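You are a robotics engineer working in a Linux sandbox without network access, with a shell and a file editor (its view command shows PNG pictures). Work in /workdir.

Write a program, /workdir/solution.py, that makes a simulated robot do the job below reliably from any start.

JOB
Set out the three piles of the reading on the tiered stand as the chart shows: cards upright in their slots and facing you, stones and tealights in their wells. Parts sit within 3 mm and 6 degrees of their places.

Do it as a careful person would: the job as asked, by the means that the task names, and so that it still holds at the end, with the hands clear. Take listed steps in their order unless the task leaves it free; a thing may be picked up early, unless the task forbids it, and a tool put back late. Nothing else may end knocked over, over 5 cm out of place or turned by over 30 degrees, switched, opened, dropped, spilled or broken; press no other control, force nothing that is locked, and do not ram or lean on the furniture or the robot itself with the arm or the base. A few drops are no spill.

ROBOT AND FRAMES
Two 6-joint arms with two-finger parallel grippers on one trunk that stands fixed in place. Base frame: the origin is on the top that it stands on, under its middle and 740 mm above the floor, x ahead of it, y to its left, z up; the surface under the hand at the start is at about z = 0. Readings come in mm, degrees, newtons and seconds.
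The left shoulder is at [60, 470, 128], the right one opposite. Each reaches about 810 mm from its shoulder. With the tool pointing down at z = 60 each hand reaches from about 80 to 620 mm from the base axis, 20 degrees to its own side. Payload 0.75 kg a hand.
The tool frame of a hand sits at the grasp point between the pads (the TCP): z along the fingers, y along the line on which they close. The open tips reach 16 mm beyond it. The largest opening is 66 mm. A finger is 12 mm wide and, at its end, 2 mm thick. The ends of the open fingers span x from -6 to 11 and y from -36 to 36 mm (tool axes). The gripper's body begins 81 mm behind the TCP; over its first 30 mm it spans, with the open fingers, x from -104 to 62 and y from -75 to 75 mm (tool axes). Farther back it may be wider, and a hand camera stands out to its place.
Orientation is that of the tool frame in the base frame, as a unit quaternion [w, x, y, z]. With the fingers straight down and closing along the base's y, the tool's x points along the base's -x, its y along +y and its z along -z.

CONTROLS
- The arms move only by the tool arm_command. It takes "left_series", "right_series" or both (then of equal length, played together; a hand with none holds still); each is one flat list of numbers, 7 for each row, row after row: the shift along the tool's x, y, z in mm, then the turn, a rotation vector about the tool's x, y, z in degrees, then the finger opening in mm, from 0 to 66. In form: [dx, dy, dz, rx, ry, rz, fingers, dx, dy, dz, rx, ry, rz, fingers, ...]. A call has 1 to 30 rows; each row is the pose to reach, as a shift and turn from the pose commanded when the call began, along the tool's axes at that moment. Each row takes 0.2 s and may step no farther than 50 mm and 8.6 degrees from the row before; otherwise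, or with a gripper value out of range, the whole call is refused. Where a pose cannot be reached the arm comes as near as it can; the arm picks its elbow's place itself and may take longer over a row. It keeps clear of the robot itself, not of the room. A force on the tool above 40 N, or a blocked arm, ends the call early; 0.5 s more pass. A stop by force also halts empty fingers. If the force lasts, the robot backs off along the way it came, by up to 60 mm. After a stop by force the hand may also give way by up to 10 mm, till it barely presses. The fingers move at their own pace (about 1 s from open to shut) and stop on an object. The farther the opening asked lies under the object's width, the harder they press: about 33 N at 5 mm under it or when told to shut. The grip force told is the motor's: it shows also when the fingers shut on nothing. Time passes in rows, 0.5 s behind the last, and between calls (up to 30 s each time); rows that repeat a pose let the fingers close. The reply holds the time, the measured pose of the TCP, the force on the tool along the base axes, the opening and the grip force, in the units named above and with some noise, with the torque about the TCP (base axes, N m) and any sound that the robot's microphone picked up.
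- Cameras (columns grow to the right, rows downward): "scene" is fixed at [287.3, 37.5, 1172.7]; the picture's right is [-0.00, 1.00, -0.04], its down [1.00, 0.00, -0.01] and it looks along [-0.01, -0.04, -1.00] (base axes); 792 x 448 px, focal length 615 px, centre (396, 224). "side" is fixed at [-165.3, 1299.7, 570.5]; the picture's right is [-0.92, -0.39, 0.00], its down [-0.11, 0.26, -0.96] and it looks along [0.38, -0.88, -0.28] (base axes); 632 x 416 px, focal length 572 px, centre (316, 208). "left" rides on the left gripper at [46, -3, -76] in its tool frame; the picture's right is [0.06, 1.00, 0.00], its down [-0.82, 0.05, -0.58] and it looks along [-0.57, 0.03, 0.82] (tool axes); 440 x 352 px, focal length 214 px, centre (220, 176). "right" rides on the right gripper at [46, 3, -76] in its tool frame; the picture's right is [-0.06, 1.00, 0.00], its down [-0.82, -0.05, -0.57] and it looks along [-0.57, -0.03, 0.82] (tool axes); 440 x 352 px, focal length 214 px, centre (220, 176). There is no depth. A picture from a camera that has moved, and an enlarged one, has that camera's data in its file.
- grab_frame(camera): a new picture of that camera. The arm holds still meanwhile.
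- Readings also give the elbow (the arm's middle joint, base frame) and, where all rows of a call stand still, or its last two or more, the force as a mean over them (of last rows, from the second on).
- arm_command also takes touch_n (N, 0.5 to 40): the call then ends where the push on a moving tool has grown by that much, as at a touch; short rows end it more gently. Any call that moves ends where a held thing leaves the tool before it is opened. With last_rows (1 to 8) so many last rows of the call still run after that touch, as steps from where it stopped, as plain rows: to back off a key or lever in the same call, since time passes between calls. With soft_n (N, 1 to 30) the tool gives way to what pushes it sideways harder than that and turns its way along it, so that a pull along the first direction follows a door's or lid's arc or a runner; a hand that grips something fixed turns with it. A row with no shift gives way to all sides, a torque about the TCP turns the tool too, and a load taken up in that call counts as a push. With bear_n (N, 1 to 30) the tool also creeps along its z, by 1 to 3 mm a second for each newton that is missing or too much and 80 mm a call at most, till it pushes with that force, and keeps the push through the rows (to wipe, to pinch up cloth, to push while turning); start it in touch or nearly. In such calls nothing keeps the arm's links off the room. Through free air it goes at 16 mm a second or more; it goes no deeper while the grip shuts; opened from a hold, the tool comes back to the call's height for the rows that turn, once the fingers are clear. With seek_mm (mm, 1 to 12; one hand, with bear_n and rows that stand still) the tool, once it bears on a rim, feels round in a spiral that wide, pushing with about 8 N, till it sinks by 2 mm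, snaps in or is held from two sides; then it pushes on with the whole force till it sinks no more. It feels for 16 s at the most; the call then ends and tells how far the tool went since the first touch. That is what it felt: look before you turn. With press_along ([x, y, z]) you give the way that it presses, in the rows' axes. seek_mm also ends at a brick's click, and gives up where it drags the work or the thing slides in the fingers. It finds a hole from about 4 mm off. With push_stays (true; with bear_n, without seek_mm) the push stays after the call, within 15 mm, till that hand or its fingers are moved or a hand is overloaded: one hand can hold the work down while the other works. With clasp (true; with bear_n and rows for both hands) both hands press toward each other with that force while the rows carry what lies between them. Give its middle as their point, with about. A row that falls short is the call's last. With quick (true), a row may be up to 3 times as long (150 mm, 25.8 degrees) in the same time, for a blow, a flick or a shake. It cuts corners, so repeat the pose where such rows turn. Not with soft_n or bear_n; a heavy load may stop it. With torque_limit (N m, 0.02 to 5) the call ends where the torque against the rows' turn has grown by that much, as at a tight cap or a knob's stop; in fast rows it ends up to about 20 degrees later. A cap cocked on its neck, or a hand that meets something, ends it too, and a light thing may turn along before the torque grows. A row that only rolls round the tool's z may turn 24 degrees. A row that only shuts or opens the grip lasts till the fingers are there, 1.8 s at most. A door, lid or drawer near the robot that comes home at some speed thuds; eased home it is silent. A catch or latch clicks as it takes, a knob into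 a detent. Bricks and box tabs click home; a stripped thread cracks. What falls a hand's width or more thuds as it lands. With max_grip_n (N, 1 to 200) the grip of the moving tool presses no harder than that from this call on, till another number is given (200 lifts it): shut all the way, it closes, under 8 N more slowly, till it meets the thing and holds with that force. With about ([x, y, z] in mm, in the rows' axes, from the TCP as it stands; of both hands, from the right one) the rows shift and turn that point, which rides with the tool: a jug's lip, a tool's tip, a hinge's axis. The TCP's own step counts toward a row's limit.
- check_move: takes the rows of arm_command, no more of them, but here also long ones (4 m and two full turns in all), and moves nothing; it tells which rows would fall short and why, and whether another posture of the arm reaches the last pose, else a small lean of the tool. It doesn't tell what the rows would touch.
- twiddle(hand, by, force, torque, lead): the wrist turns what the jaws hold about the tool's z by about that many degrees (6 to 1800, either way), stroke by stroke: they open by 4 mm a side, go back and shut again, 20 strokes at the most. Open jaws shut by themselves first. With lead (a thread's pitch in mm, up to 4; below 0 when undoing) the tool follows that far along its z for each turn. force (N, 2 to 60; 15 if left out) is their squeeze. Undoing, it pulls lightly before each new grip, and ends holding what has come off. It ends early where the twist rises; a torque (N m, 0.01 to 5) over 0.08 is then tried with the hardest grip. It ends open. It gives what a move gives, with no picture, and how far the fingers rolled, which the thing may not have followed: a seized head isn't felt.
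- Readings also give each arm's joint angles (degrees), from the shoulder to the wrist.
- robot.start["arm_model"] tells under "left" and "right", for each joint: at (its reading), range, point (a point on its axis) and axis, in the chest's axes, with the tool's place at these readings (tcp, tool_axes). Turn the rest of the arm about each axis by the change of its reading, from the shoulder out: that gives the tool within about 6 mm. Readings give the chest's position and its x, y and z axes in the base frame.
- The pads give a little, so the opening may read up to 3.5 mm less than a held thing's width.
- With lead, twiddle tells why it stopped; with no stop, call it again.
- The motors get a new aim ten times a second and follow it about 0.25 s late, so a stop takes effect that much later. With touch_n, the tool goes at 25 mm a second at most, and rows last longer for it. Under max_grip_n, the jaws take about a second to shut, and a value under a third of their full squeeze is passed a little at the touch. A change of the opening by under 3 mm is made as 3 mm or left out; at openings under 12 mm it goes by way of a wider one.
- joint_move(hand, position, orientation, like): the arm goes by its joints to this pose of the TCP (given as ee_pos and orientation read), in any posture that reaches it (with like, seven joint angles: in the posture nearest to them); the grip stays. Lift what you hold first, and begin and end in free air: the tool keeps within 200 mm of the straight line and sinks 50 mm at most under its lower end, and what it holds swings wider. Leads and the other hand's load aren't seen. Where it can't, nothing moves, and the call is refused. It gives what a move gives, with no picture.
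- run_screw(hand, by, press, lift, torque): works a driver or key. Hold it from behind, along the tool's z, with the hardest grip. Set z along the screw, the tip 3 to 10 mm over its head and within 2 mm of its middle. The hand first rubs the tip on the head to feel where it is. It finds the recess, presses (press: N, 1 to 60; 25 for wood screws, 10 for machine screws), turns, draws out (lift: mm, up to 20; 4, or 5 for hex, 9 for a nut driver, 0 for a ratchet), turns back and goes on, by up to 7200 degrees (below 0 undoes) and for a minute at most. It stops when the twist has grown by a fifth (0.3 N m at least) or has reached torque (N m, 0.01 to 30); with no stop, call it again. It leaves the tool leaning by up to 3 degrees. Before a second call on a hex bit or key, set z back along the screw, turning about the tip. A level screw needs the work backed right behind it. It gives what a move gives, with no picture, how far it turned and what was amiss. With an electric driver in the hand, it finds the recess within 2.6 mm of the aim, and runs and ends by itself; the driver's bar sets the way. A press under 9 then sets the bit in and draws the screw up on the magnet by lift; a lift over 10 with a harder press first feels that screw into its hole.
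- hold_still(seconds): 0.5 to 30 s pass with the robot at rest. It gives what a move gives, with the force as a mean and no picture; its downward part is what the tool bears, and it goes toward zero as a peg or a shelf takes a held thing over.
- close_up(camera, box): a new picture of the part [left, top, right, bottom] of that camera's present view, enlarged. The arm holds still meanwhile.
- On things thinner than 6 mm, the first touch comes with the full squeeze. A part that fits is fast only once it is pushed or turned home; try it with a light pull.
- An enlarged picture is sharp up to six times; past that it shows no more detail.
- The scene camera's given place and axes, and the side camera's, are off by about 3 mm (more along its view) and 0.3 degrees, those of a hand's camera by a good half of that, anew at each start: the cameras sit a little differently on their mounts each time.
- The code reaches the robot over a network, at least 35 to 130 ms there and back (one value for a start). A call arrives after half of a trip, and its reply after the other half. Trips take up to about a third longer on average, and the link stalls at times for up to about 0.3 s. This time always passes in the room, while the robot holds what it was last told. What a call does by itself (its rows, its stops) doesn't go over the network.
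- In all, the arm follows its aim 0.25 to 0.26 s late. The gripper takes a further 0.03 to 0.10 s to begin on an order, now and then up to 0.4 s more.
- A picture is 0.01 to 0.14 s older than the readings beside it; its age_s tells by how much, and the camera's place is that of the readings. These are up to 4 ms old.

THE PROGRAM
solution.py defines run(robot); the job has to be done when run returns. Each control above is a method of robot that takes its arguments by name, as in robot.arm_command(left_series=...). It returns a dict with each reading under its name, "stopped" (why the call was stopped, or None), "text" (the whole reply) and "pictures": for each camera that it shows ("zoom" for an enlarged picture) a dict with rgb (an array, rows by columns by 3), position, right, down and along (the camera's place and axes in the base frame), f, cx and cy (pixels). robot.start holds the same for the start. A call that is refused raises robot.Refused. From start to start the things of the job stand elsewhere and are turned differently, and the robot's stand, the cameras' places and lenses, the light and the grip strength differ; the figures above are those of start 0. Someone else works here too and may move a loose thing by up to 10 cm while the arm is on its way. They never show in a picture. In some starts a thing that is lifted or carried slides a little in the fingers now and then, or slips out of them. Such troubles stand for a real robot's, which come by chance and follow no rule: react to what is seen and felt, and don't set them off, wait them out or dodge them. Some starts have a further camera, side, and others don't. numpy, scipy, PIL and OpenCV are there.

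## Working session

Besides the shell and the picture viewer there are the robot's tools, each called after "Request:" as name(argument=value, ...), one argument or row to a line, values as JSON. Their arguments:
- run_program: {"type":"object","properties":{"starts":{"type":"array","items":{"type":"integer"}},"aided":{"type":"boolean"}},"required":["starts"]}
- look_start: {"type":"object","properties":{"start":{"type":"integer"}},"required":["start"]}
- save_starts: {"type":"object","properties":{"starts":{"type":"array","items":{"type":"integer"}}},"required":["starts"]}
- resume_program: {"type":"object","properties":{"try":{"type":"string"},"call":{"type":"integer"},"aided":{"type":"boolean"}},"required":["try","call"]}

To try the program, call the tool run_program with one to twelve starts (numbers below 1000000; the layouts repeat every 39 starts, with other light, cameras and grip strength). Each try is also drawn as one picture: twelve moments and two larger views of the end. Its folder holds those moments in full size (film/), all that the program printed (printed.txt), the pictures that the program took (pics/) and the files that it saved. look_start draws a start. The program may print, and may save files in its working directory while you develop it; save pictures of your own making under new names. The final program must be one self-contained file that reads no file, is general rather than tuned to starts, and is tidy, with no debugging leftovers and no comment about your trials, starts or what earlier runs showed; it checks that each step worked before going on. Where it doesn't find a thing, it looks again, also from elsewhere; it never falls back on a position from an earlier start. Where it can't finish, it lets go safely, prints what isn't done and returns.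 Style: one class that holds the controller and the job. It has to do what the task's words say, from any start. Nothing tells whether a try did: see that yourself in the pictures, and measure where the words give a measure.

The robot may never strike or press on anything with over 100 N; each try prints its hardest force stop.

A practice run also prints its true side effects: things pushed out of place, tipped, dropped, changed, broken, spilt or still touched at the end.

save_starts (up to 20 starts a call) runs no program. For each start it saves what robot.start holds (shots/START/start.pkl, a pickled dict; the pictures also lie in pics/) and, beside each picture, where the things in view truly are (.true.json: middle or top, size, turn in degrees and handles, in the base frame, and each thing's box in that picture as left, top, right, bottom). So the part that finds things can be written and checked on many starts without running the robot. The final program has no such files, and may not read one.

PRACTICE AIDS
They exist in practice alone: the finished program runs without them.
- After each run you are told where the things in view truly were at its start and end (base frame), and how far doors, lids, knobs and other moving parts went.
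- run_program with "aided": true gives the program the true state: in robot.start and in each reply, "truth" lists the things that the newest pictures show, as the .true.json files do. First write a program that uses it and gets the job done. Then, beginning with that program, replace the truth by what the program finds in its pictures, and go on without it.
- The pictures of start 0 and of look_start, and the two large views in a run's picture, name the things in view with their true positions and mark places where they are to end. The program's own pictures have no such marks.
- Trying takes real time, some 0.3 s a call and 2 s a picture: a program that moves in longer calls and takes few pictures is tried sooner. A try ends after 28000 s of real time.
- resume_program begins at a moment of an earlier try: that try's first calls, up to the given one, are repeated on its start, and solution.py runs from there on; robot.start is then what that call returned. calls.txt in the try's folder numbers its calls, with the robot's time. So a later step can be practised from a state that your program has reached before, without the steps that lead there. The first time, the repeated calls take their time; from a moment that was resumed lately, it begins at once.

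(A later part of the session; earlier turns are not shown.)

```bash
cd /workdir && cat src/g_job.py; cat dev/n.sh dev/ed.py
```

```text
    # ---- the job

    def in_place(self, thing):
        """Whether a thing has been seen to sit in its slot or well.  These centre what is
        down in them, and what rests on their rims is higher or tilted."""
        if thing.pose is None or not thing.exact:
            return False
        miss = difference(thing.goal.pose, thing.pose)
        return (np.linalg.norm(miss[:2]) < 6.5 and abs(miss[2]) < 5
                and angle_between(thing.pose[:3, 2], UP) < SEATED_TILTS[thing.kind])

    def locate(self, thing):
        """Make sure that a thing's exact pose is known."""
        if thing.kind == "card":
            if not thing.exact:
                self.find_card(thing)
            return
        if thing.pose is None:
            for arm in self.arms:
                self.park(arm)
            self.find_parts()
        if thing.pose is None:
            thing.false_leads.clear()
            raise Trouble(f"{thing.name} is not to be seen")
        if not thing.exact:
            self.measure_part(thing)

    def nearest_arm(self, pose):
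        return min(self.arms, key=lambda arm: np.linalg.norm(arm.shoulder - pose[:3, 3]))

    def carry(self, thing, leg):
        """Take a thing along one leg; if it will not go there, set it down elsewhere."""
        arm = leg.arm
        try:
            if thing.fallen:
                self.pick_up(arm, thing)
                arm = self.regrip(arm)
            else:
                self.pick(arm, thing, leg.grip)
            stops = sorted(self.stopovers(thing),
                           key=lambda stop: np.linalg.norm((stop.pose - leg.target.pose)[:3, 3]))
            for target in [leg.target] * 2 + stops:
                try:
                    if self.vacant(thing, target) and np.isfinite(
                            self.put_costs(arm, thing, target, arm.grip[None])[0].min()):
                        return self.put(arm, target)
                except Trouble as trouble:
                    if arm.held is None or not self.holding(arm, thing):
                        raise
                    print(trouble)
        finally:
            for arm in self.arms:
                self.free_hand(arm)

    def free_hand(self, arm):
        """After a mishap, open a hand and draw it back.  A load is first brought down low."""
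        if arm.adrift:
            self.anchor(arm)
        if arm.held is None:
            return
        thing = arm.held
        try:
            if self.holding(arm, thing):
                poses, _ = self.airy_poses(arm, (-200, -200, 10), (-130, 200, 70))
                for pose in sorted(poses, key=lambda pose: middle_of(thing.kind, pose)[2])[:1]:
                    self.travel(arm, inverse(arm.shoulder, pose @ arm.grip))
        finally:
            arm.held, thing.exact = None, False
            thing.lost_at = middle_of(thing.kind, arm.tool @ invert(arm.grip))
            self.stage("lost", arm, thing)
            self.set_fingers(arm, OPEN_WIDTHS[thing.kind])
            self.glide(arm, arm.tool @ frame(-PICK_RISE * UP))

    def bring(self, thing):
        """Bring a thing to its place, leg by leg, and see that it sits there."""
        for _ in range(6):
            unseen = thing.pose is None
            try:
                self.locate(thing)
                thing.done = thing.plumb and self.in_place(thing)
                ready = not thing.done and (thing.fallen or self.vacant(thing, thing.goal))
                leg = self.plan(thing) if ready else None
                self.stage("plan", leg, thing)
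                if leg is None:
                    thing.exact = thing.done
                    return
                self.carry(thing, leg)
            except Trouble as trouble:
                print(trouble)
                if unseen and thing.pose is None:
                    return

    def in_turn(self):
        """What is left to do: the parts first, then the cards, the longest reach first."""
        def rank(thing):
            if thing.pose is None:
                return 2, 0
            if thing.kind != "card":
                return 0, thing.pose[0, 3]
            return 1, -np.linalg.norm((self.nearest_arm(thing.pose).shoulder
                                       - thing.goal.pose[:3, 3])[:2])

        return sorted((thing for thing in self.things if not thing.done), key=rank)

    def inspect(self):
        """Look once more at all that has been set down, when it has had time to settle."""
        for arm in self.arms:
            self.park(arm)
        self.follow_stand()
        placed = sorted((thing for thing in self.things if thing.done),
                        key=lambda thing: (thing.kind == "card", thing.let_go))
        for thing in placed:
            thing.exact = False
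        for thing in placed:
            while thing.kind == "card" and self.time < thing.let_go + SETTLING_TIME:
                self.take(self.robot.hold_still(seconds=30))
            try:
                self.locate(thing)
            except Trouble as trouble:
                print(trouble)
            thing.done = self.in_place(thing)
            self.stage("plan", None, thing)

    def lay_out(self):
        try:
            self.survey()
            for _ in range(4):
                for thing in self.in_turn():
                    self.bring(thing)
                self.inspect()
                if not self.in_turn():
                    break
        except (Trouble, self.robot.Refused) as trouble:
            print(f"Giving up: {trouble}")
        for arm in self.arms:
            try:
                self.park(arm)
            except (Trouble, self.robot.Refused) as trouble:
                print(trouble)
        left = [thing.name for thing in self.in_turn()] if self.things else ["the whole reading"]
        print("Not done: " + ", ".join(left) if left else "The reading is set out.")


def run(robot):
    Reading(robot).lay_out()
#!/bin/bash
# notes without the bulk: n.sh run [pattern]
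grep -E "${2:-==|PRINT|REPLY|lean|seated|off true}" /workdir/runs/$1*/notes.txt -h | sed 's/np.float64//g; s/  */ /g' | cut -c1-190
A='/workdir/src/a_geom.py';B='/workdir/src/b_edges.py';C='/workdir/src/c_find.py';D='/workdir/src/d_motion.py';E='/workdir/src/e_look.py';F='/workdir/src/f_handle.py';G='/workdir/src/g_job.py';DBG='/workdir/dev/dbg.py'
def sub(f,a,b):
    s=open(f).read(); assert s.count(a)==1,(f,a,s.count(a)); open(f,'w').write(s.replace(a,b))
def between(f,a,b,new):
    s=open(f).read(); assert s.count(a)==1,(f,a,s.count(a)); i=s.index(a); j=len(s) if b is None else s.index(b,i+1); open(f,'w').write(s[:i]+new+s[j:])
```

Request:
run_program(
  starts=[1,5,8,13,17,21,25,28,31,36],
  aided=true,
)

```text
start 1: the program ran to its end; ended at 2222 s after 877 calls; force stops 0; side effects: none; picture: runs/026_start1/film.png
truly, at the start (base frame, mm): moon card middle [312.0, -345.0, 82.0], turned -90.0 degrees; flame card middle [282.0, 345.0, 82.0], turned -90.0 degrees; leaf card middle [382.0, 345.0, 82.0], turned -90.0 degrees; heart card middle [432.0, -345.0, 82.0], turned -90.0 degrees; sun card middle [252.0, -345.0, 82.0], turned -90.0 degrees; star card middle [432.0, 345.0, 82.0], turned -90.0 degrees; river card middle [332.0, 345.0, 82.0], turned -90.0 degrees; key card middle [372.0, -345.0, 82.0], turned -90.0 degrees; feather card middle [232.0, 345.0, 82.0], turned -90.0 degrees; jade marker middle [289.0, -218.0, 30.0], turned -2.0 degrees; yellow tealight middle [164.0, 244.0, 16.0], turned 156.0 degrees; rose quartz marker middle [270.0, 235.0, 30.0], turned 109.0 degrees; teal tealight middle [435.0, -226.0, 17.0], turned -80.0 degrees; lapis marker middle [561.0, 362.0, 21.0], turned -179.0 degrees; pink tealight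 middle [437.0, -164.0, 17.0], turned 154.0 degrees; sun cloth middle [439.0, 564.0, 25.0], its own corners [[325.0, 579.0, 54.0], [368.0, 530.0, 1.0], [599.0, 545.0, 15.0], [464.0, 706.0, 12.0]], 31% lying open
truly, at the end (base frame, mm): moon card middle [313.0, -345.0, 82.0], turned -90.0 degrees; flame card middle [372.0, -1.0, 138.0], turned -90.0 degrees; leaf card middle [137.0, -113.0, 17.0], turned -33.0 degrees; heart card middle [330.0, 117.0, 113.0], turned -90.0 degrees; sun card middle [253.0, -345.0, 82.0], turned -90.0 degrees; star card middle [336.0, -119.0, 113.0], turned -90.0 degrees; river card middle [371.0, -117.0, 138.0], turned -90.0 degrees; key card middle [373.0, -345.0, 82.0], turned -90.0 degrees; feather card middle [288.0, -117.0, 88.0], turned -90.0 degrees; jade marker middle [226.0, 149.0, 40.0], turned -176.0 degrees; yellow tealight middle [226.0, 90.0, 30.0], turned -81.0 degrees; rose quartz marker middle [225.0, 30.0, 40.0], turned 96.0 degrees; teal tealight middle [225.0, -26.0, 30.0], turned -56.0 degrees; lapis marker middle [226.0, -88.0, 40.0], turned 123.0 degrees; pink tealight middle [226.0, -144.0, 30.0], turned 62.0 degrees; sun cloth middle [439.0, 564.0, 25.0], its own corners [[325.0, 579.0, 54.0], [368.0, 530.0, 1.0], [599.0, 545.0, 15.0], [464.0, 706.0, 12.0]], 31% lying open
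RESULT leaf card True
RESULT heart card True
RESULT feather card True
RESULT flame card True
BUDGET
calls 878 pics 231 t 2222 real 3222 cpu 757

start 5: the program ran to its end; ended at 2202 s after 1212 calls; force stops 0; side effects: spread key is still touched; picture: runs/026_start5/film.png
truly, at the start (base frame, mm): moon card middle [312.0, -445.0, 82.0], turned -90.0 degrees; flame card middle [282.0, 245.0, 82.0], turned -90.0 degrees; leaf card middle [382.0, 245.0, 82.0], turned -90.0 degrees; heart card middle [432.0, -445.0, 82.0], turned -90.0 degrees; sun card middle [252.0, -445.0, 82.0], turned -90.0 degrees; star card middle [432.0, 245.0, 82.0], turned -90.0 degrees; river card middle [332.0, 245.0, 82.0], turned -90.0 degrees; key card middle [372.0, -445.0, 82.0], turned -90.0 degrees; feather card middle [232.0, 245.0, 82.0], turned -90.0 degrees; jade marker middle [435.0, -177.0, 30.0], turned -137.0 degrees; yellow tealight middle [157.0, 143.0, 13.0], turned -164.0 degrees; rose quartz marker middle [294.0, 160.0, 30.0], turned 26.0 degrees; teal tealight middle [243.0, -337.0, 17.0], turned 90.0 degrees; lapis marker middle [582.0, 246.0, 21.0], turned 106.0 degrees; pink tealight middle [432.0, -310.0, 17.0], turned 37.0 degrees; sun cloth middle [439.0, 464.0, 25.0], its own corners [[325.0, 479.0, 54.0], [368.0, 430.0, 1.0], [598.0, 445.0, 15.0], [463.0, 606.0, 12.0]], 31% lying open
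truly, at the end (base frame, mm): moon card middle [361.0, -442.0, 82.0], turned -87.0 degrees; flame card middle [294.0, 246.0, 82.0], turned -87.0 degrees; leaf card middle [407.0, -212.0, 138.0], turned -87.0 degrees; heart card middle [353.0, 23.0, 113.0], turned -87.0 degrees; sun card middle [359.0, -96.0, 113.0], turned -87.0 degrees; star card middle [365.0, -216.0, 113.0], turned -87.0 degrees; river card middle [311.0, 18.0, 88.0], turned -87.0 degrees; key card middle [287.0, -100.0, 134.0], turned -89.0 degrees; feather card middle [244.0, 243.0, 82.0], turned -87.0 degrees; jade marker middle [242.0, 48.0, 40.0], turned -134.0 degrees; yellow tealight middle [244.0, -11.0, 30.0], turned 134.0 degrees; rose quartz marker middle [247.0, -72.0, 40.0], turned 176.0 degrees; teal tealight middle [250.0, -128.0, 30.0], turned 55.0 degrees; lapis marker middle [254.0, -190.0, 40.0], turned 99.0 degrees; pink tealight middle [257.0, -246.0, 30.0], turned 34.0 degrees; tiered stand middle [314.0, -99.0, 46.0], turned -87.0 degrees
RESULT leaf card True
RESULT star card True
RESULT sun card True
BUDGET
calls 1215 pics 237 t 2202 real 3321 cpu 531

start 8: the program ran to its end; ended at 1713 s after 936 calls; force stops 0; side effects: none; picture: runs/026_start8/film.png
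truly, at the start (base frame, mm): moon card middle [312.0, -345.0, 82.0], turned -90.0 degrees; flame card middle [282.0, 345.0, 82.0], turned -90.0 degrees; leaf card middle [382.0, 345.0, 82.0], turned -90.0 degrees; heart card middle [432.0, -345.0, 82.0], turned -90.0 degrees; sun card middle [252.0, -345.0, 82.0], turned -90.0 degrees; star card middle [432.0, 345.0, 82.0], turned -90.0 degrees; river card middle [332.0, 345.0, 82.0], turned -90.0 degrees; key card middle [372.0, -345.0, 82.0], turned -90.0 degrees; feather card middle [232.0, 345.0, 82.0], turned -90.0 degrees; jade marker middle [309.0, -218.0, 30.0], turned 163.0 degrees; yellow tealight middle [323.0, 237.0, 17.0], turned 90.0 degrees; rose quartz marker middle [183.0, 241.0, 30.0], turned 4.0 degrees; teal tealight middle [243.0, -237.0, 17.0], turned 90.0 degrees; lapis marker middle [445.0, 102.0, 30.0], turned -102.0 degrees; pink tealight middle [443.0, -135.0, 17.0], turned 180.0 degrees; tiered stand middle [291.0, 0.0, 46.0], turned -90.0 degrees
truly, at the end (base frame, mm): moon card middle [313.0, -345.0, 82.0], turned -90.0 degrees; flame card middle [371.0, 0.0, 138.0], turned -90.0 degrees; leaf card middle [372.0, -119.0, 138.0], turned -90.0 degrees; heart card middle [335.0, 119.0, 113.0], turned -90.0 degrees; sun card middle [253.0, -345.0, 82.0], turned -90.0 degrees; star card middle [329.0, -117.0, 113.0], turned -90.0 degrees; river card middle [373.0, -1.0, 138.0], turned -90.0 degrees; key card middle [288.0, 0.0, 88.0], turned -90.0 degrees; feather card middle [287.0, -118.0, 88.0], turned -90.0 degrees; jade marker middle [225.0, 150.0, 40.0], turned 177.0 degrees; yellow tealight middle [226.0, 90.0, 30.0], turned 74.0 degrees; rose quartz marker middle [226.0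, 30.0, 40.0], turned 1.0 degrees; teal tealight middle [226.0, -26.0, 30.0], turned 119.0 degrees; lapis marker middle [227.0, -87.0, 40.0], turned -86.0 degrees; pink tealight middle [226.0, -144.0, 30.0], turned -124.0 degrees; sun cloth middle [439.0, 564.0, 25.0], its own corners [[325.0, 579.0, 54.0], [368.0, 530.0, 1.0], [598.0, 545.0, 15.0], [463.0, 706.0, 12.0]], 31% lying open
RESULT leaf card True
RESULT star card True
RESULT flame card True
RESULT key card True
calls 936 pics 205 t 1713 real 2358 cpu 290

start 13: the program ran to its end; ended at 2222 s after 1364 calls; force stops 4, the hardest at 53 N; side effects: none; picture: runs/026_start13/film.png
truly, at the start (base frame, mm): moon card middle [312.0, -345.0, 82.0], turned -90.0 degrees; flame card middle [282.0, 345.0, 82.0], turned -90.0 degrees; leaf card middle [382.0, 345.0, 82.0], turned -90.0 degrees; heart card middle [432.0, -345.0, 82.0], turned -90.0 degrees; sun card middle [252.0, -345.0, 82.0], turned -90.0 degrees; star card middle [432.0, 345.0, 82.0], turned -90.0 degrees; river card middle [332.0, 345.0, 82.0], turned -90.0 degrees; key card middle [372.0, -345.0, 82.0], turned -90.0 degrees; feather card middle [232.0, 345.0, 82.0], turned -90.0 degrees; jade marker middle [495.0, -170.0, 14.0], turned 84.0 degrees; yellow tealight middle [389.0, 241.0, 17.0], turned 178.0 degrees; rose quartz marker middle [194.0, 225.0, 30.0], turned 19.0 degrees; teal tealight middle [337.0, -262.0, 17.0], turned 85.0 degrees; lapis marker middle [486.0, 149.0, 14.0], turned -91.0 degrees; pink tealight middle [454.0, -74.0, 17.0], turned -16.0 degrees; tiered stand middle [291.0, 0.0, 46.0], turned -90.0 degrees
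truly, at the end (base frame, mm): moon card middle [309.0, -482.0, 82.0], turned -84.0 degrees; flame card middle [202.0, 199.0, 82.0], turned -84.0 degrees; leaf card middle [338.0, -254.0, 138.0], turned -84.0 degrees; heart card middle [428.0, -468.0, 82.0], turned -84.0 degrees; sun card middle [249.0, -489.0, 82.0], turned -84.0 degrees; star card middle [350.0, 227.0, 99.0], turned -84.0 degrees; river card middle [251.0, 205.0, 82.0], turned -84.0 degrees; key card middle [368.0, -475.0, 82.0], turned -84.0 degrees; feather card middle [152.0, 194.0, 82.0], turned -84.0 degrees; jade marker middle [168.0, -4.0, 40.0], turned 65.0 degrees; yellow tealight middle [175.0, -63.0, 30.0], turned -131.0 degrees; rose quartz marker middle [181.0, -122.0, 40.0], turned -3.0 degrees; teal tealight middle [187.0, -179.0, 30.0], turned 70.0 degrees; lapis marker middle [194.0, -238.0, 40.0], turned -159.0 degrees; pink tealight middle [200.0, -296.0, 30.0], turned -7.0 degrees; sun cloth middle [439.0, 564.0, 25.0], its own corners [[325.0, 579.0, 54.0], [368.0, 530.0, 1.0], [599.0, 545.0, 15.0], [464.0, 706.0, 12.0]], 31% lying open
RESULT leaf card True
RESULT star card False
BUDGET
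calls 1365 pics 268 t 2222 real 3246 cpu 538

start 17: the program ran to its end; ended at 1236 s after 695 calls; force stops 0; side effects: none; picture: runs/026_start17/film.png
truly, at the start (base frame, mm): moon card middle [312.0, -345.0, 82.0], turned -90.0 degrees; flame card middle [282.0, 345.0, 82.0], turned -90.0 degrees; leaf card middle [382.0, 345.0, 82.0], turned -90.0 degrees; heart card middle [432.0, -345.0, 82.0], turned -90.0 degrees; sun card middle [252.0, -345.0, 82.0], turned -90.0 degrees; star card middle [432.0, 345.0, 82.0], turned -90.0 degrees; river card middle [332.0, 345.0, 82.0], turned -90.0 degrees; key card middle [372.0, -345.0, 82.0], turned -90.0 degrees; feather card middle [232.0, 345.0, 82.0], turned -90.0 degrees; jade marker middle [229.0, -228.0, 30.0], turned -161.0 degrees; yellow tealight middle [359.0, 241.0, 17.0], turned 150.0 degrees; rose quartz marker middle [266.0, 248.0, 30.0], turned 61.0 degrees; teal tealight middle [430.0, -174.0, 17.0], turned -102.0 degrees; lapis marker middle [438.0, -11.0, 30.0], turned -110.0 degrees; pink tealight middle [462.0, -253.0, 15.0], turned 68.0 degrees; sun cloth middle [439.0, 564.0, 25.0], its own corners [[325.0, 579.0, 54.0], [368.0, 530.0, 1.0], [599.0, 545.0, 15.0], [464.0, 706.0, 12.0]], 31% lying open
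truly, at the end (base frame, mm): moon card middle [371.0, 117.0, 138.0], turned -90.0 degrees; flame card middle [283.0, 345.0, 82.0], turned -90.0 degrees; leaf card middle [481.0, -62.0, 7.0], turned -87.0 degrees; heart card middle [433.0, -345.0, 82.0], turned -90.0 degrees; sun card middle [329.0, 1.0, 113.0], turned -90.0 degrees; star card middle [329.0, -118.0, 113.0], turned -90.0 degrees; river card middle [287.0, 118.0, 88.0], turned -90.0 degrees; key card middle [373.0, -345.0, 82.0], turned -90.0 degrees; feather card middle [287.0, -119.0, 88.0], turned -90.0 degrees; jade marker middle [226.0, 149.0, 40.0], turned -106.0 degrees; yellow tealight middle [226.0, 90.0, 30.0], turned 169.0 degrees; rose quartz marker middle [225.0, 30.0, 40.0], turned 56.0 degrees; teal tealight middle [226.0, -26.0, 30.0], turned -152.0 degrees; lapis marker middle [226.0, -86.0, 40.0], turned 144.0 degrees; pink tealight middle [226.0, -144.0, 30.0], turned 128.0 degrees; sun cloth middle [439.0, 564.0, 25.0], its own corners [[325.0, 579.0, 54.0], [368.0, 530.0, 1.0], [599.0, 545.0, 15.0], [464.0, 706.0, 12.0]], 31% lying open
RESULT moon card True
RESULT leaf card False
RESULT sun card True
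RESULT river card True
calls 695 pics 172 t 1236 real 1609 cpu 170

start 21: the program ran to its end; ended at 1541 s after 774 calls; force stops 0; side effects: none; picture: runs/026_start21/film.png
truly, at the start (base frame, mm): moon card middle [312.0, -345.0, 82.0], turned -90.0 degrees; flame card middle [282.0, 345.0, 82.0], turned -90.0 degrees; leaf card middle [382.0, 345.0, 82.0], turned -90.0 degrees; heart card middle [432.0, -345.0, 82.0], turned -90.0 degrees; sun card middle [252.0, -345.0, 82.0], turned -90.0 degrees; star card middle [432.0, 345.0, 82.0], turned -90.0 degrees; river card middle [332.0, 345.0, 82.0], turned -90.0 degrees; key card middle [372.0, -345.0, 82.0], turned -90.0 degrees; feather card middle [232.0, 345.0, 82.0], turned -90.0 degrees; jade marker middle [442.0, -98.0, 30.0], turned 107.0 degrees; yellow tealight middle [296.0, 242.0, 17.0], turned 0.0 degrees; rose quartz marker middle [243.0, 223.0, 30.0], turned 81.0 degrees; teal tealight middle [300.0, -255.0, 17.0], turned 122.0 degrees; lapis marker middle [446.0, -18.0, 30.0], turned -122.0 degrees; pink tealight middle [432.0, -185.0, 17.0], turned -144.0 degrees; sun cloth middle [439.0, 564.0, 25.0], its own corners [[325.0, 579.0, 54.0], [368.0, 530.0, 1.0], [599.0, 545.0, 15.0], [464.0, 706.0, 12.0]], 31% lying open
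truly, at the end (base frame, mm): moon card middle [369.0, 119.0, 138.0], turned -90.0 degrees; flame card middle [283.0, 345.0, 82.0], turned -90.0 degrees; leaf card middle [371.0, -118.0, 138.0], turned -90.0 degrees; heart card middle [330.0, 119.0, 113.0], turned -90.0 degrees; sun card middle [253.0, -345.0, 82.0], turned -90.0 degrees; star card middle [329.0, -117.0, 113.0], turned -90.0 degrees; river card middle [288.0, 117.0, 88.0], turned -90.0 degrees; key card middle [373.0, -345.0, 82.0], turned -90.0 degrees; feather card middle [287.0, -118.0, 88.0], turned -90.0 degrees; jade marker middle [226.0, 150.0, 40.0], turned 35.0 degrees; yellow tealight middle [226.0, 90.0, 30.0], turned 26.0 degrees; rose quartz marker middle [226.0, 32.0, 40.0], turned 39.0 degrees; teal tealight middle [227.0, -26.0, 30.0], turned 123.0 degrees; lapis marker middle [226.0, -86.0, 40.0], turned -142.0 degrees; pink tealight middle [226.0, -143.0, 30.0], turned -69.0 degrees; sun cloth middle [439.0, 564.0, 25.0], its own corners [[325.0, 579.0, 54.0], [368.0, 530.0, 1.0], [599.0, 545.0, 15.0], [464.0, 706.0, 12.0]], 31% lying open
RESULT leaf card True
RESULT moon card True
RESULT star card True
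RESULT heart card True
calls 774 pics 193 t 1541 real 2097 cpu 267

start 25: the program ran to its end; ended at 1799 s after 946 calls; force stops 0; side effects: none; picture: runs/026_start25/film.png
truly, at the start (base frame, mm): moon card middle [312.0, -395.0, 82.0], turned -90.0 degrees; flame card middle [282.0, 295.0, 82.0], turned -90.0 degrees; leaf card middle [382.0, 295.0, 82.0], turned -90.0 degrees; heart card middle [432.0, -395.0, 82.0], turned -90.0 degrees; sun card middle [252.0, -395.0, 82.0], turned -90.0 degrees; star card middle [432.0, 295.0, 82.0], turned -90.0 degrees; river card middle [332.0, 295.0, 82.0], turned -90.0 degrees; key card middle [372.0, -395.0, 82.0], turned -90.0 degrees; feather card middle [232.0, 295.0, 82.0], turned -90.0 degrees; jade marker middle [347.0, -268.0, 30.0], turned -55.0 degrees; yellow tealight middle [376.0, 186.0, 17.0], turned 54.0 degrees; rose quartz marker middle [199.0, 192.0, 30.0], turned 49.0 degrees; teal tealight middle [444.0, -211.0, 17.0], turned -64.0 degrees; lapis marker middle [526.0, 287.0, 21.0], turned -58.0 degrees; pink tealight middle [467.0, -287.0, 14.0], turned 134.0 degrees; sun cloth middle [439.0, 514.0, 25.0], its own corners [[325.0, 529.0, 54.0], [368.0, 480.0, 1.0], [598.0, 495.0, 15.0], [463.0, 656.0, 12.0]], 31% lying open
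truly, at the end (base frame, mm): moon card middle [364.0, 67.0, 138.0], turned -90.0 degrees; flame card middle [363.0, -53.0, 138.0], turned -90.0 degrees; leaf card middle [388.0, 292.0, 82.0], turned -90.0 degrees; heart card middle [423.0, -396.0, 82.0], turned -90.0 degrees; sun card middle [332.0, -52.0, 113.0], turned -90.0 degrees; star card middle [323.0, -167.0, 113.0], turned -90.0 degrees; river card middle [337.0, 293.0, 82.0], turned -90.0 degrees; key card middle [284.0, -50.0, 88.0], turned -90.0 degrees; feather card middle [289.0, -168.0, 88.0], turned -90.0 degrees; jade marker middle [223.0, 99.0, 40.0], turned -68.0 degrees; yellow tealight middle [223.0, 40.0, 30.0], turned 12.0 degrees; rose quartz marker middle [223.0, -20.0, 40.0], turned 18.0 degrees; teal tealight middle [222.0, -76.0, 30.0], turned -47.0 degrees; lapis marker middle [221.0, -136.0, 40.0], turned -43.0 degrees; pink tealight middle [221.0, -194.0, 30.0], turned -165.0 degrees; sun cloth middle [439.0, 514.0, 25.0], its own corners [[325.0, 529.0, 54.0], [368.0, 480.0, 1.0], [598.0, 495.0, 15.0], [463.0, 656.0, 12.0]], 31% lying open
RESULT star card True
RESULT feather card True
RESULT moon card True
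RESULT flame card True
calls 946 pics 220 t 1799 real 2659 cpu 305

start 28: the program ran to its end; ended at 1638 s after 818 calls; force stops 0; side effects: none; picture: runs/026_start28/film.png
truly, at the start (base frame, mm): moon card middle [312.0, -345.0, 82.0], turned -90.0 degrees; flame card middle [282.0, 345.0, 82.0], turned -90.0 degrees; leaf card middle [382.0, 345.0, 82.0], turned -90.0 degrees; heart card middle [432.0, -345.0, 82.0], turned -90.0 degrees; sun card middle [252.0, -345.0, 82.0], turned -90.0 degrees; star card middle [432.0, 345.0, 82.0], turned -90.0 degrees; river card middle [332.0, 345.0, 82.0], turned -90.0 degrees; key card middle [372.0, -345.0, 82.0], turned -90.0 degrees; feather card middle [232.0, 345.0, 82.0], turned -90.0 degrees; jade marker middle [327.0, -225.0, 30.0], turned -157.0 degrees; yellow tealight middle [325.0, 252.0, 17.0], turned -97.0 degrees; rose quartz marker middle [173.0, 236.0, 30.0], turned 107.0 degrees; teal tealight middle [243.0, -237.0, 17.0], turned 90.0 degrees; lapis marker middle [442.0, -26.0, 30.0], turned -24.0 degrees; pink tealight middle [452.0, -212.0, 17.0], turned 118.0 degrees; sun cloth middle [439.0, 564.0, 25.0], its own corners [[325.0, 579.0, 54.0], [368.0, 530.0, 1.0], [598.0, 545.0, 15.0], [463.0, 706.0, 12.0]], 31% lying open
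truly, at the end (base frame, mm): moon card middle [371.0, 117.0, 138.0], turned -90.0 degrees; flame card middle [282.0, 345.0, 82.0], turned -90.0 degrees; leaf card middle [378.0, -117.0, 138.0], turned -90.0 degrees; heart card middle [329.0, 118.0, 113.0], turned -90.0 degrees; sun card middle [330.0, -1.0, 113.0], turned -90.0 degrees; star card middle [330.0, -119.0, 113.0], turned -90.0 degrees; river card middle [288.0, 119.0, 88.0], turned -90.0 degrees; key card middle [379.0, -345.0, 82.0], turned -90.0 degrees; feather card middle [232.0, 345.0, 82.0], turned -90.0 degrees; jade marker middle [227.0, 150.0, 40.0], turned -110.0 degrees; yellow tealight middle [226.0, 91.0, 30.0], turned -71.0 degrees; rose quartz marker middle [226.0, 30.0, 40.0], turned 77.0 degrees; teal tealight middle [226.0, -25.0, 30.0], turned 100.0 degrees; lapis marker middle [225.0, -86.0, 40.0], turned -141.0 degrees; pink tealight middle [226.0, -144.0, 30.0], turned 144.0 degrees; sun cloth middle [439.0, 564.0, 25.0], its own corners [[325.0, 579.0, 54.0], [368.0, 530.0, 1.0], [598.0, 545.0, 15.0], [463.0, 706.0, 12.0]], 31% lying open
RESULT moon card True
RESULT leaf card True
RESULT star card True
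RESULT sun card True
calls 818 pics 209 t 1638 real 2222 cpu 297

start 31: the program ran to its end; ended at 1493 s after 778 calls; force stops 0; side effects: none; picture: runs/026_start31/film.png
truly, at the start (base frame, mm): moon card middle [312.0, -345.0, 82.0], turned -90.0 degrees; flame card middle [282.0, 345.0, 82.0], turned -90.0 degrees; leaf card middle [382.0, 345.0, 82.0], turned -90.0 degrees; heart card middle [432.0, -345.0, 82.0], turned -90.0 degrees; sun card middle [252.0, -345.0, 82.0], turned -90.0 degrees; star card middle [432.0, 345.0, 82.0], turned -90.0 degrees; river card middle [332.0, 345.0, 82.0], turned -90.0 degrees; key card middle [372.0, -345.0, 82.0], turned -90.0 degrees; feather card middle [232.0, 345.0, 82.0], turned -90.0 degrees; jade marker middle [445.0, -75.0, 30.0], turned -179.0 degrees; yellow tealight middle [323.0, 237.0, 17.0], turned 90.0 degrees; rose quartz marker middle [274.0, 242.0, 30.0], turned 11.0 degrees; teal tealight middle [426.0, -162.0, 17.0], turned -2.0 degrees; lapis marker middle [419.0, 247.0, 30.0], turned -95.0 degrees; pink tealight middle [333.0, -254.0, 17.0], turned 15.0 degrees; sun cloth middle [439.0, 564.0, 25.0], its own corners [[325.0, 579.0, 54.0], [368.0, 530.0, 1.0], [598.0, 545.0, 15.0], [463.0, 706.0, 12.0]], 31% lying open
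truly, at the end (base frame, mm): moon card middle [313.0, -345.0, 82.0], turned -90.0 degrees; flame card middle [371.0, 2.0, 138.0], turned -90.0 degrees; leaf card middle [369.0, -117.0, 138.0], turned -90.0 degrees; heart card middle [329.0, 118.0, 113.0], turned -90.0 degrees; sun card middle [329.0, 1.0, 113.0], turned -90.0 degrees; star card middle [336.0, -117.0, 113.0], turned -90.0 degrees; river card middle [287.0, 117.0, 88.0], turned -90.0 degrees; key card middle [373.0, -345.0, 82.0], turned -90.0 degrees; feather card middle [232.0, 345.0, 82.0], turned -90.0 degrees; jade marker middle [226.0, 150.0, 40.0], turned -117.0 degrees; yellow tealight middle [226.0, 91.0, 30.0], turned 83.0 degrees; rose quartz marker middle [226.0, 30.0, 40.0], turned -30.0 degrees; teal tealight middle [226.0, -25.0, 30.0], turned 79.0 degrees; lapis marker middle [226.0, -86.0, 40.0], turned 10.0 degrees; pink tealight middle [227.0, -146.0, 30.0], turned 4.0 degrees; sun cloth middle [439.0, 564.0, 25.0], its own corners [[325.0, 579.0, 54.0], [368.0, 530.0, 1.0], [598.0, 545.0, 15.0], [463.0, 706.0, 12.0]], 31% lying open
RESULT heart card True
RESULT star card True
RESULT flame card True
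RESULT sun card True
calls 778 pics 194 t 1493 real 2096 cpu 260

start 36: the program ran to its end; ended at 1621 s after 701 calls; force stops 0; side effects: none; picture: runs/026_start36/film.png
truly, at the start (base frame, mm): moon card middle [312.0, -395.0, 82.0], turned -90.0 degrees; flame card middle [282.0, 295.0, 82.0], turned -90.0 degrees; leaf card middle [382.0, 295.0, 82.0], turned -90.0 degrees; heart card middle [432.0, -395.0, 82.0], turned -90.0 degrees; sun card middle [252.0, -395.0, 82.0], turned -90.0 degrees; star card middle [432.0, 295.0, 82.0], turned -90.0 degrees; river card middle [332.0, 295.0, 82.0], turned -90.0 degrees; key card middle [372.0, -395.0, 82.0], turned -90.0 degrees; feather card middle [232.0, 295.0, 82.0], turned -90.0 degrees; jade marker middle [440.0, -91.0, 30.0], turned -96.0 degrees; yellow tealight middle [361.0, 181.0, 17.0], turned 144.0 degrees; rose quartz marker middle [243.0, 187.0, 30.0], turned 130.0 degrees; teal tealight middle [463.0, -265.0, 15.0], turned -78.0 degrees; lapis marker middle [537.0, 227.0, 21.0], turned 13.0 degrees; pink tealight middle [320.0, -313.0, 17.0], turned -83.0 degrees; sun cloth middle [439.0, 514.0, 25.0], its own corners [[325.0, 529.0, 54.0], [368.0, 480.0, 1.0], [599.0, 495.0, 15.0], [464.0, 656.0, 12.0]], 31% lying open
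truly, at the end (base frame, mm): moon card middle [377.0, 69.0, 138.0], turned -90.0 degrees; flame card middle [92.0, -100.0, 1.0], turned 26.0 degrees; leaf card middle [377.0, -169.0, 138.0], turned -90.0 degrees; heart card middle [335.0, 67.0, 113.0], turned -90.0 degrees; sun card middle [252.0, -395.0, 82.0], turned -90.0 degrees; star card middle [329.0, -168.0, 113.0], turned -90.0 degrees; river card middle [288.0, 70.0, 88.0], turned -90.0 degrees; key card middle [372.0, -395.0, 82.0], turned -90.0 degrees; feather card middle [232.0, 295.0, 82.0], turned -90.0 degrees; jade marker middle [227.0, 99.0, 40.0], turned -142.0 degrees; yellow tealight middle [226.0, 40.0, 30.0], turned 163.0 degrees; rose quartz marker middle [226.0, -20.0, 40.0], turned 134.0 degrees; teal tealight middle [226.0, -78.0, 30.0], turned 178.0 degrees; lapis marker middle [226.0, -137.0, 40.0], turned -32.0 degrees; pink tealight middle [226.0, -194.0, 30.0], turned -138.0 degrees; sun cloth middle [439.0, 514.0, 25.0], its own corners [[325.0, 529.0, 54.0], [368.0, 480.0, 1.0], [599.0, 495.0, 15.0], [464.0, 656.0, 12.0]], 31% lying open
RESULT leaf card True
RESULT heart card True
RESULT flame card False
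RESULT river card True
calls 701 pics 183 t 1621 real 2462 cpu 448
```

```bash
cd /workdir; dev/n.sh 026_start13 "== (pick|DROP|hand|grip|RES|NO|plan)|PRINT|REPLY|fit (fallen|lead|held)|now pad|LOST|scene" | awk 'NR>20' | cut -c1-170 | head -90
```

```text
[340 t=508 p97] scene 404 0.97 [0.06, 0.29, -0.01]
[363 t=551 p103] == plan jade marker right 10.8 ('stop', array([ 155.8, -124.9, 14.5]), array([-1., 0., 0.])) z [-0.0, 0.0, -1.0] at [ 497.9 -166.3 14.5] off [ 267.5 -320
[372 t=570 p105] scene 411 0.97 [0.04, 0.3, -0.02]
[389 t=595 p109] == plan jade marker right 3.2 goal z [0.71, 0.02, -0.71] at [ 134.7 -122.7 14.5] off [ -95.6 -276.8 -25.5]
[398 t=613 p111] scene 410 0.97 [0.05, 0.31, -0.01]
[422 t=653 p115] == plan leaf card left 3.2 goal z [0.0, -0.77, -0.64] at [385.4 349.1 82. ] off [ 9.6 462.2 -56. ]
[431 t=669 p117] scene 394 0.97 [0.04, 0.43, -0.03]
[433 t=672 p117] == DROPPED at [416.8 300.4 211.6]
[434 t=673 p117] LOST leaf card tool [416.8 300.8 211.2]
[437 t=677 p117] PRINT dropped on purpose
[448 t=695 p122] fit lead leaf card scene 309 0.9 err [ 1.6 -0.4 -1.8] tilt 24.1/24
[454 t=725 p125] fit fallen leaf card left 777 0.76 err [ 0.6 1.2 -1.4] tilt 24.4/24
[454 t=725 p125] == pickup leaf card left 3.1 w 21.08 pad [ 36.1 110. ] z [0.11, -0.93, -0.35] at [420.7 340.9 90.6] tilt 24
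[462 t=758 p128] fit fallen leaf card left 760 0.75 err [ 0.6 1.4 -1.4] tilt 24.5/24
[462 t=758 p128] == pickup leaf card left 3.2 w 21.08 pad [ 36.1 110. ] z [0.11, -0.93, -0.35] at [420.7 341.1 90.6] tilt 24
[467 t=783 p128] LOST leaf card tool [427.2 434.3 166.1]
[469 t=786 p128] PRINT the fingers have missed the top card of pile 3
[475 t=808 p131] fit fallen leaf card left 940 0.8 err [ 0.1 0.6 -0.5] tilt 5.8/6
[475 t=808 p131] == pickup leaf card left 5.1 w 21.08 pad [-36.1 71. ] z [0.18, 0.65, -0.74] at [414.2 341.3 79.5] tilt 6
[481 t=835 p134] fit fallen leaf card left 939 0.8 err [-0.6 0. -0.6] tilt 5.8/6
[481 t=835 p134] == pickup leaf card left 4.2 w 21.08 pad [-36.1 90.5] z [0.2, 0.82, -0.53] at [413.4 340.7 79.4] tilt 6
[489 t=864 p135] fit held leaf card scene 267 0.69 err [-1.4 0.3 4. ] tilt 108.6/108
[489 t=864 p135] == grip changed by [ 0. 2.7 -0.3 -0.8 0. -0. ]
[489 t=864 p135] == hand_over from left pad [-39.5 90. ]
[496 t=896 p135] now pad [ 35.1 125.5]
[499 t=905 p136] fit held leaf card scene 271 0.69 err [ 0.2 -0.3 -1. ] tilt 62.4/60
[499 t=905 p136] == grip changed by [-0. -3. 1. -0.3 0. -0. ]
[653 t=1064 p150] PRINT the top card of pile 3 does not go in
[805 t=1208 p164] PRINT the top card of pile 3 does not go in
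[964 t=1357 p178] PRINT the top card of pile 3 does not go in
[1131 t=1510 p199] PRINT the top card of pile 3 does not go in
[1197 t=1572 p209] == plan leaf card right 0.1 goal z [-0.01, -0.0, -1.0] at [ 289.7 -112. 87. ] off [-86. 0.9 -51. ]
[1208 t=1598 p211] scene 278 0.92 [-5.66, 4.7, 0.81]
[1248 t=1641 p216] == RESULT leaf card True
[1248 t=1641 p216] == plan star card left 1.9 goal z [0.0, -0.64, -0.77] at [435. 349.1 82. ] off [105.2 457.1 -31. ]
[1253 t=1651 p218] PRINT the middle card of pile 3 is not where it was
[1264 t=1667 p223] fit lead star card scene 299 0.72 err [ 0.3 -0.5 1.3] tilt 17.3/17
[1269 t=1693 p226] fit fallen star card left 931 0.75 err [-1. 0.9 -0.6] tilt 17.1/17
[1269 t=1693 p226] == pickup star card left 0.1 w 18.0 pad [ 0. 128.] z [-0.0, -0.29, -0.96] at [422.1 378.5 100.4] tilt 17
[1275 t=1720 p229] fit fallen star card left 898 0.72 err [-1.1 0.9 -0.7] tilt 17.1/17
[1275 t=1720 p229] == pickup star card left 0.1 w 18.0 pad [ 0. 128.] z [0.0, -0.29, -0.96] at [422. 378.6 100.3] tilt 17
[1281 t=1743 p229] REPLY stopped in row 12 (left hand): the held thing left the tool; the commanded pose is now the measured one [] [28.6, 16.2, 0.0, 92.9, 59.7, 97.8, 11
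[1282 t=1744 p229] LOST star card tool [312.1 150.7 225.1]
[1285 t=1747 p229] PRINT the left arm was stopped in row 12 (left hand): the held thing left the tool; the commanded pose is now the measured one
[1290 t=1772 p231] REPLY stopped in row 13 (left hand): the force on the tool passed its limit at 53 N (the readings are from after the stop); the commanded pose is now t
[1290 t=1772 p231] PRINT the left arm was stopped in row 13 (left hand): the force on the tool passed its limit at 53 N (the readings are from after the stop); the comman
[1296 t=1794 p233] REPLY stopped in row 13 (left hand): the force on the tool passed its limit at 48 N (the readings are from after the stop); the commanded pose is now t
[1296 t=1794 p233] PRINT the left arm was stopped in row 13 (left hand): the force on the tool passed its limit at 48 N (the readings are from after the stop); the comman
[1302 t=1820 p235] REPLY stopped in row 13 (left hand): the force on the tool passed its limit at 49 N (the readings are from after the stop); the commanded pose is now t
[1302 t=1820 p235] PRINT the left arm was stopped in row 13 (left hand): the force on the tool passed its limit at 49 N (the readings are from after the stop); the comman
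[1308 t=1843 p237] REPLY stopped in row 12 (left hand): the force on the tool passed its limit at 52 N (the readings are from after the stop); the commanded pose is now t
[1308 t=1843 p237] PRINT the left arm was stopped in row 12 (left hand): the force on the tool passed its limit at 52 N (the readings are from after the stop); the comman
[1308 t=1843 p237] == RESULT star card False
[1308 t=1843 p237] == plan heart card right 2.2 goal z [0.0, 0.64, -0.77] at [ 434.2 -339.7 81.9] off [ 107.6 -467.6 -31.1]
[1315 t=1854 p239] PRINT the middle card of pile 1 is not where it was
[1326 t=1875 p244] fit lead heart card scene 71 0.42 err [-100.1 769.3 -35.2] tilt 149.5/5
[1334 t=1916 p248] fit lead heart card right 136 0.44 err [-92.5 213.7 73.7] tilt 75.9/5
[1348 t=2054 p255] fit lead heart card right 139 0.45 err [-97.2 219. 81.6] tilt 74.0/5
[1363 t=2195 p267] fit lead heart card right 131 0.42 err [-81.5 201.4 48.6] tilt 5.4/5
```

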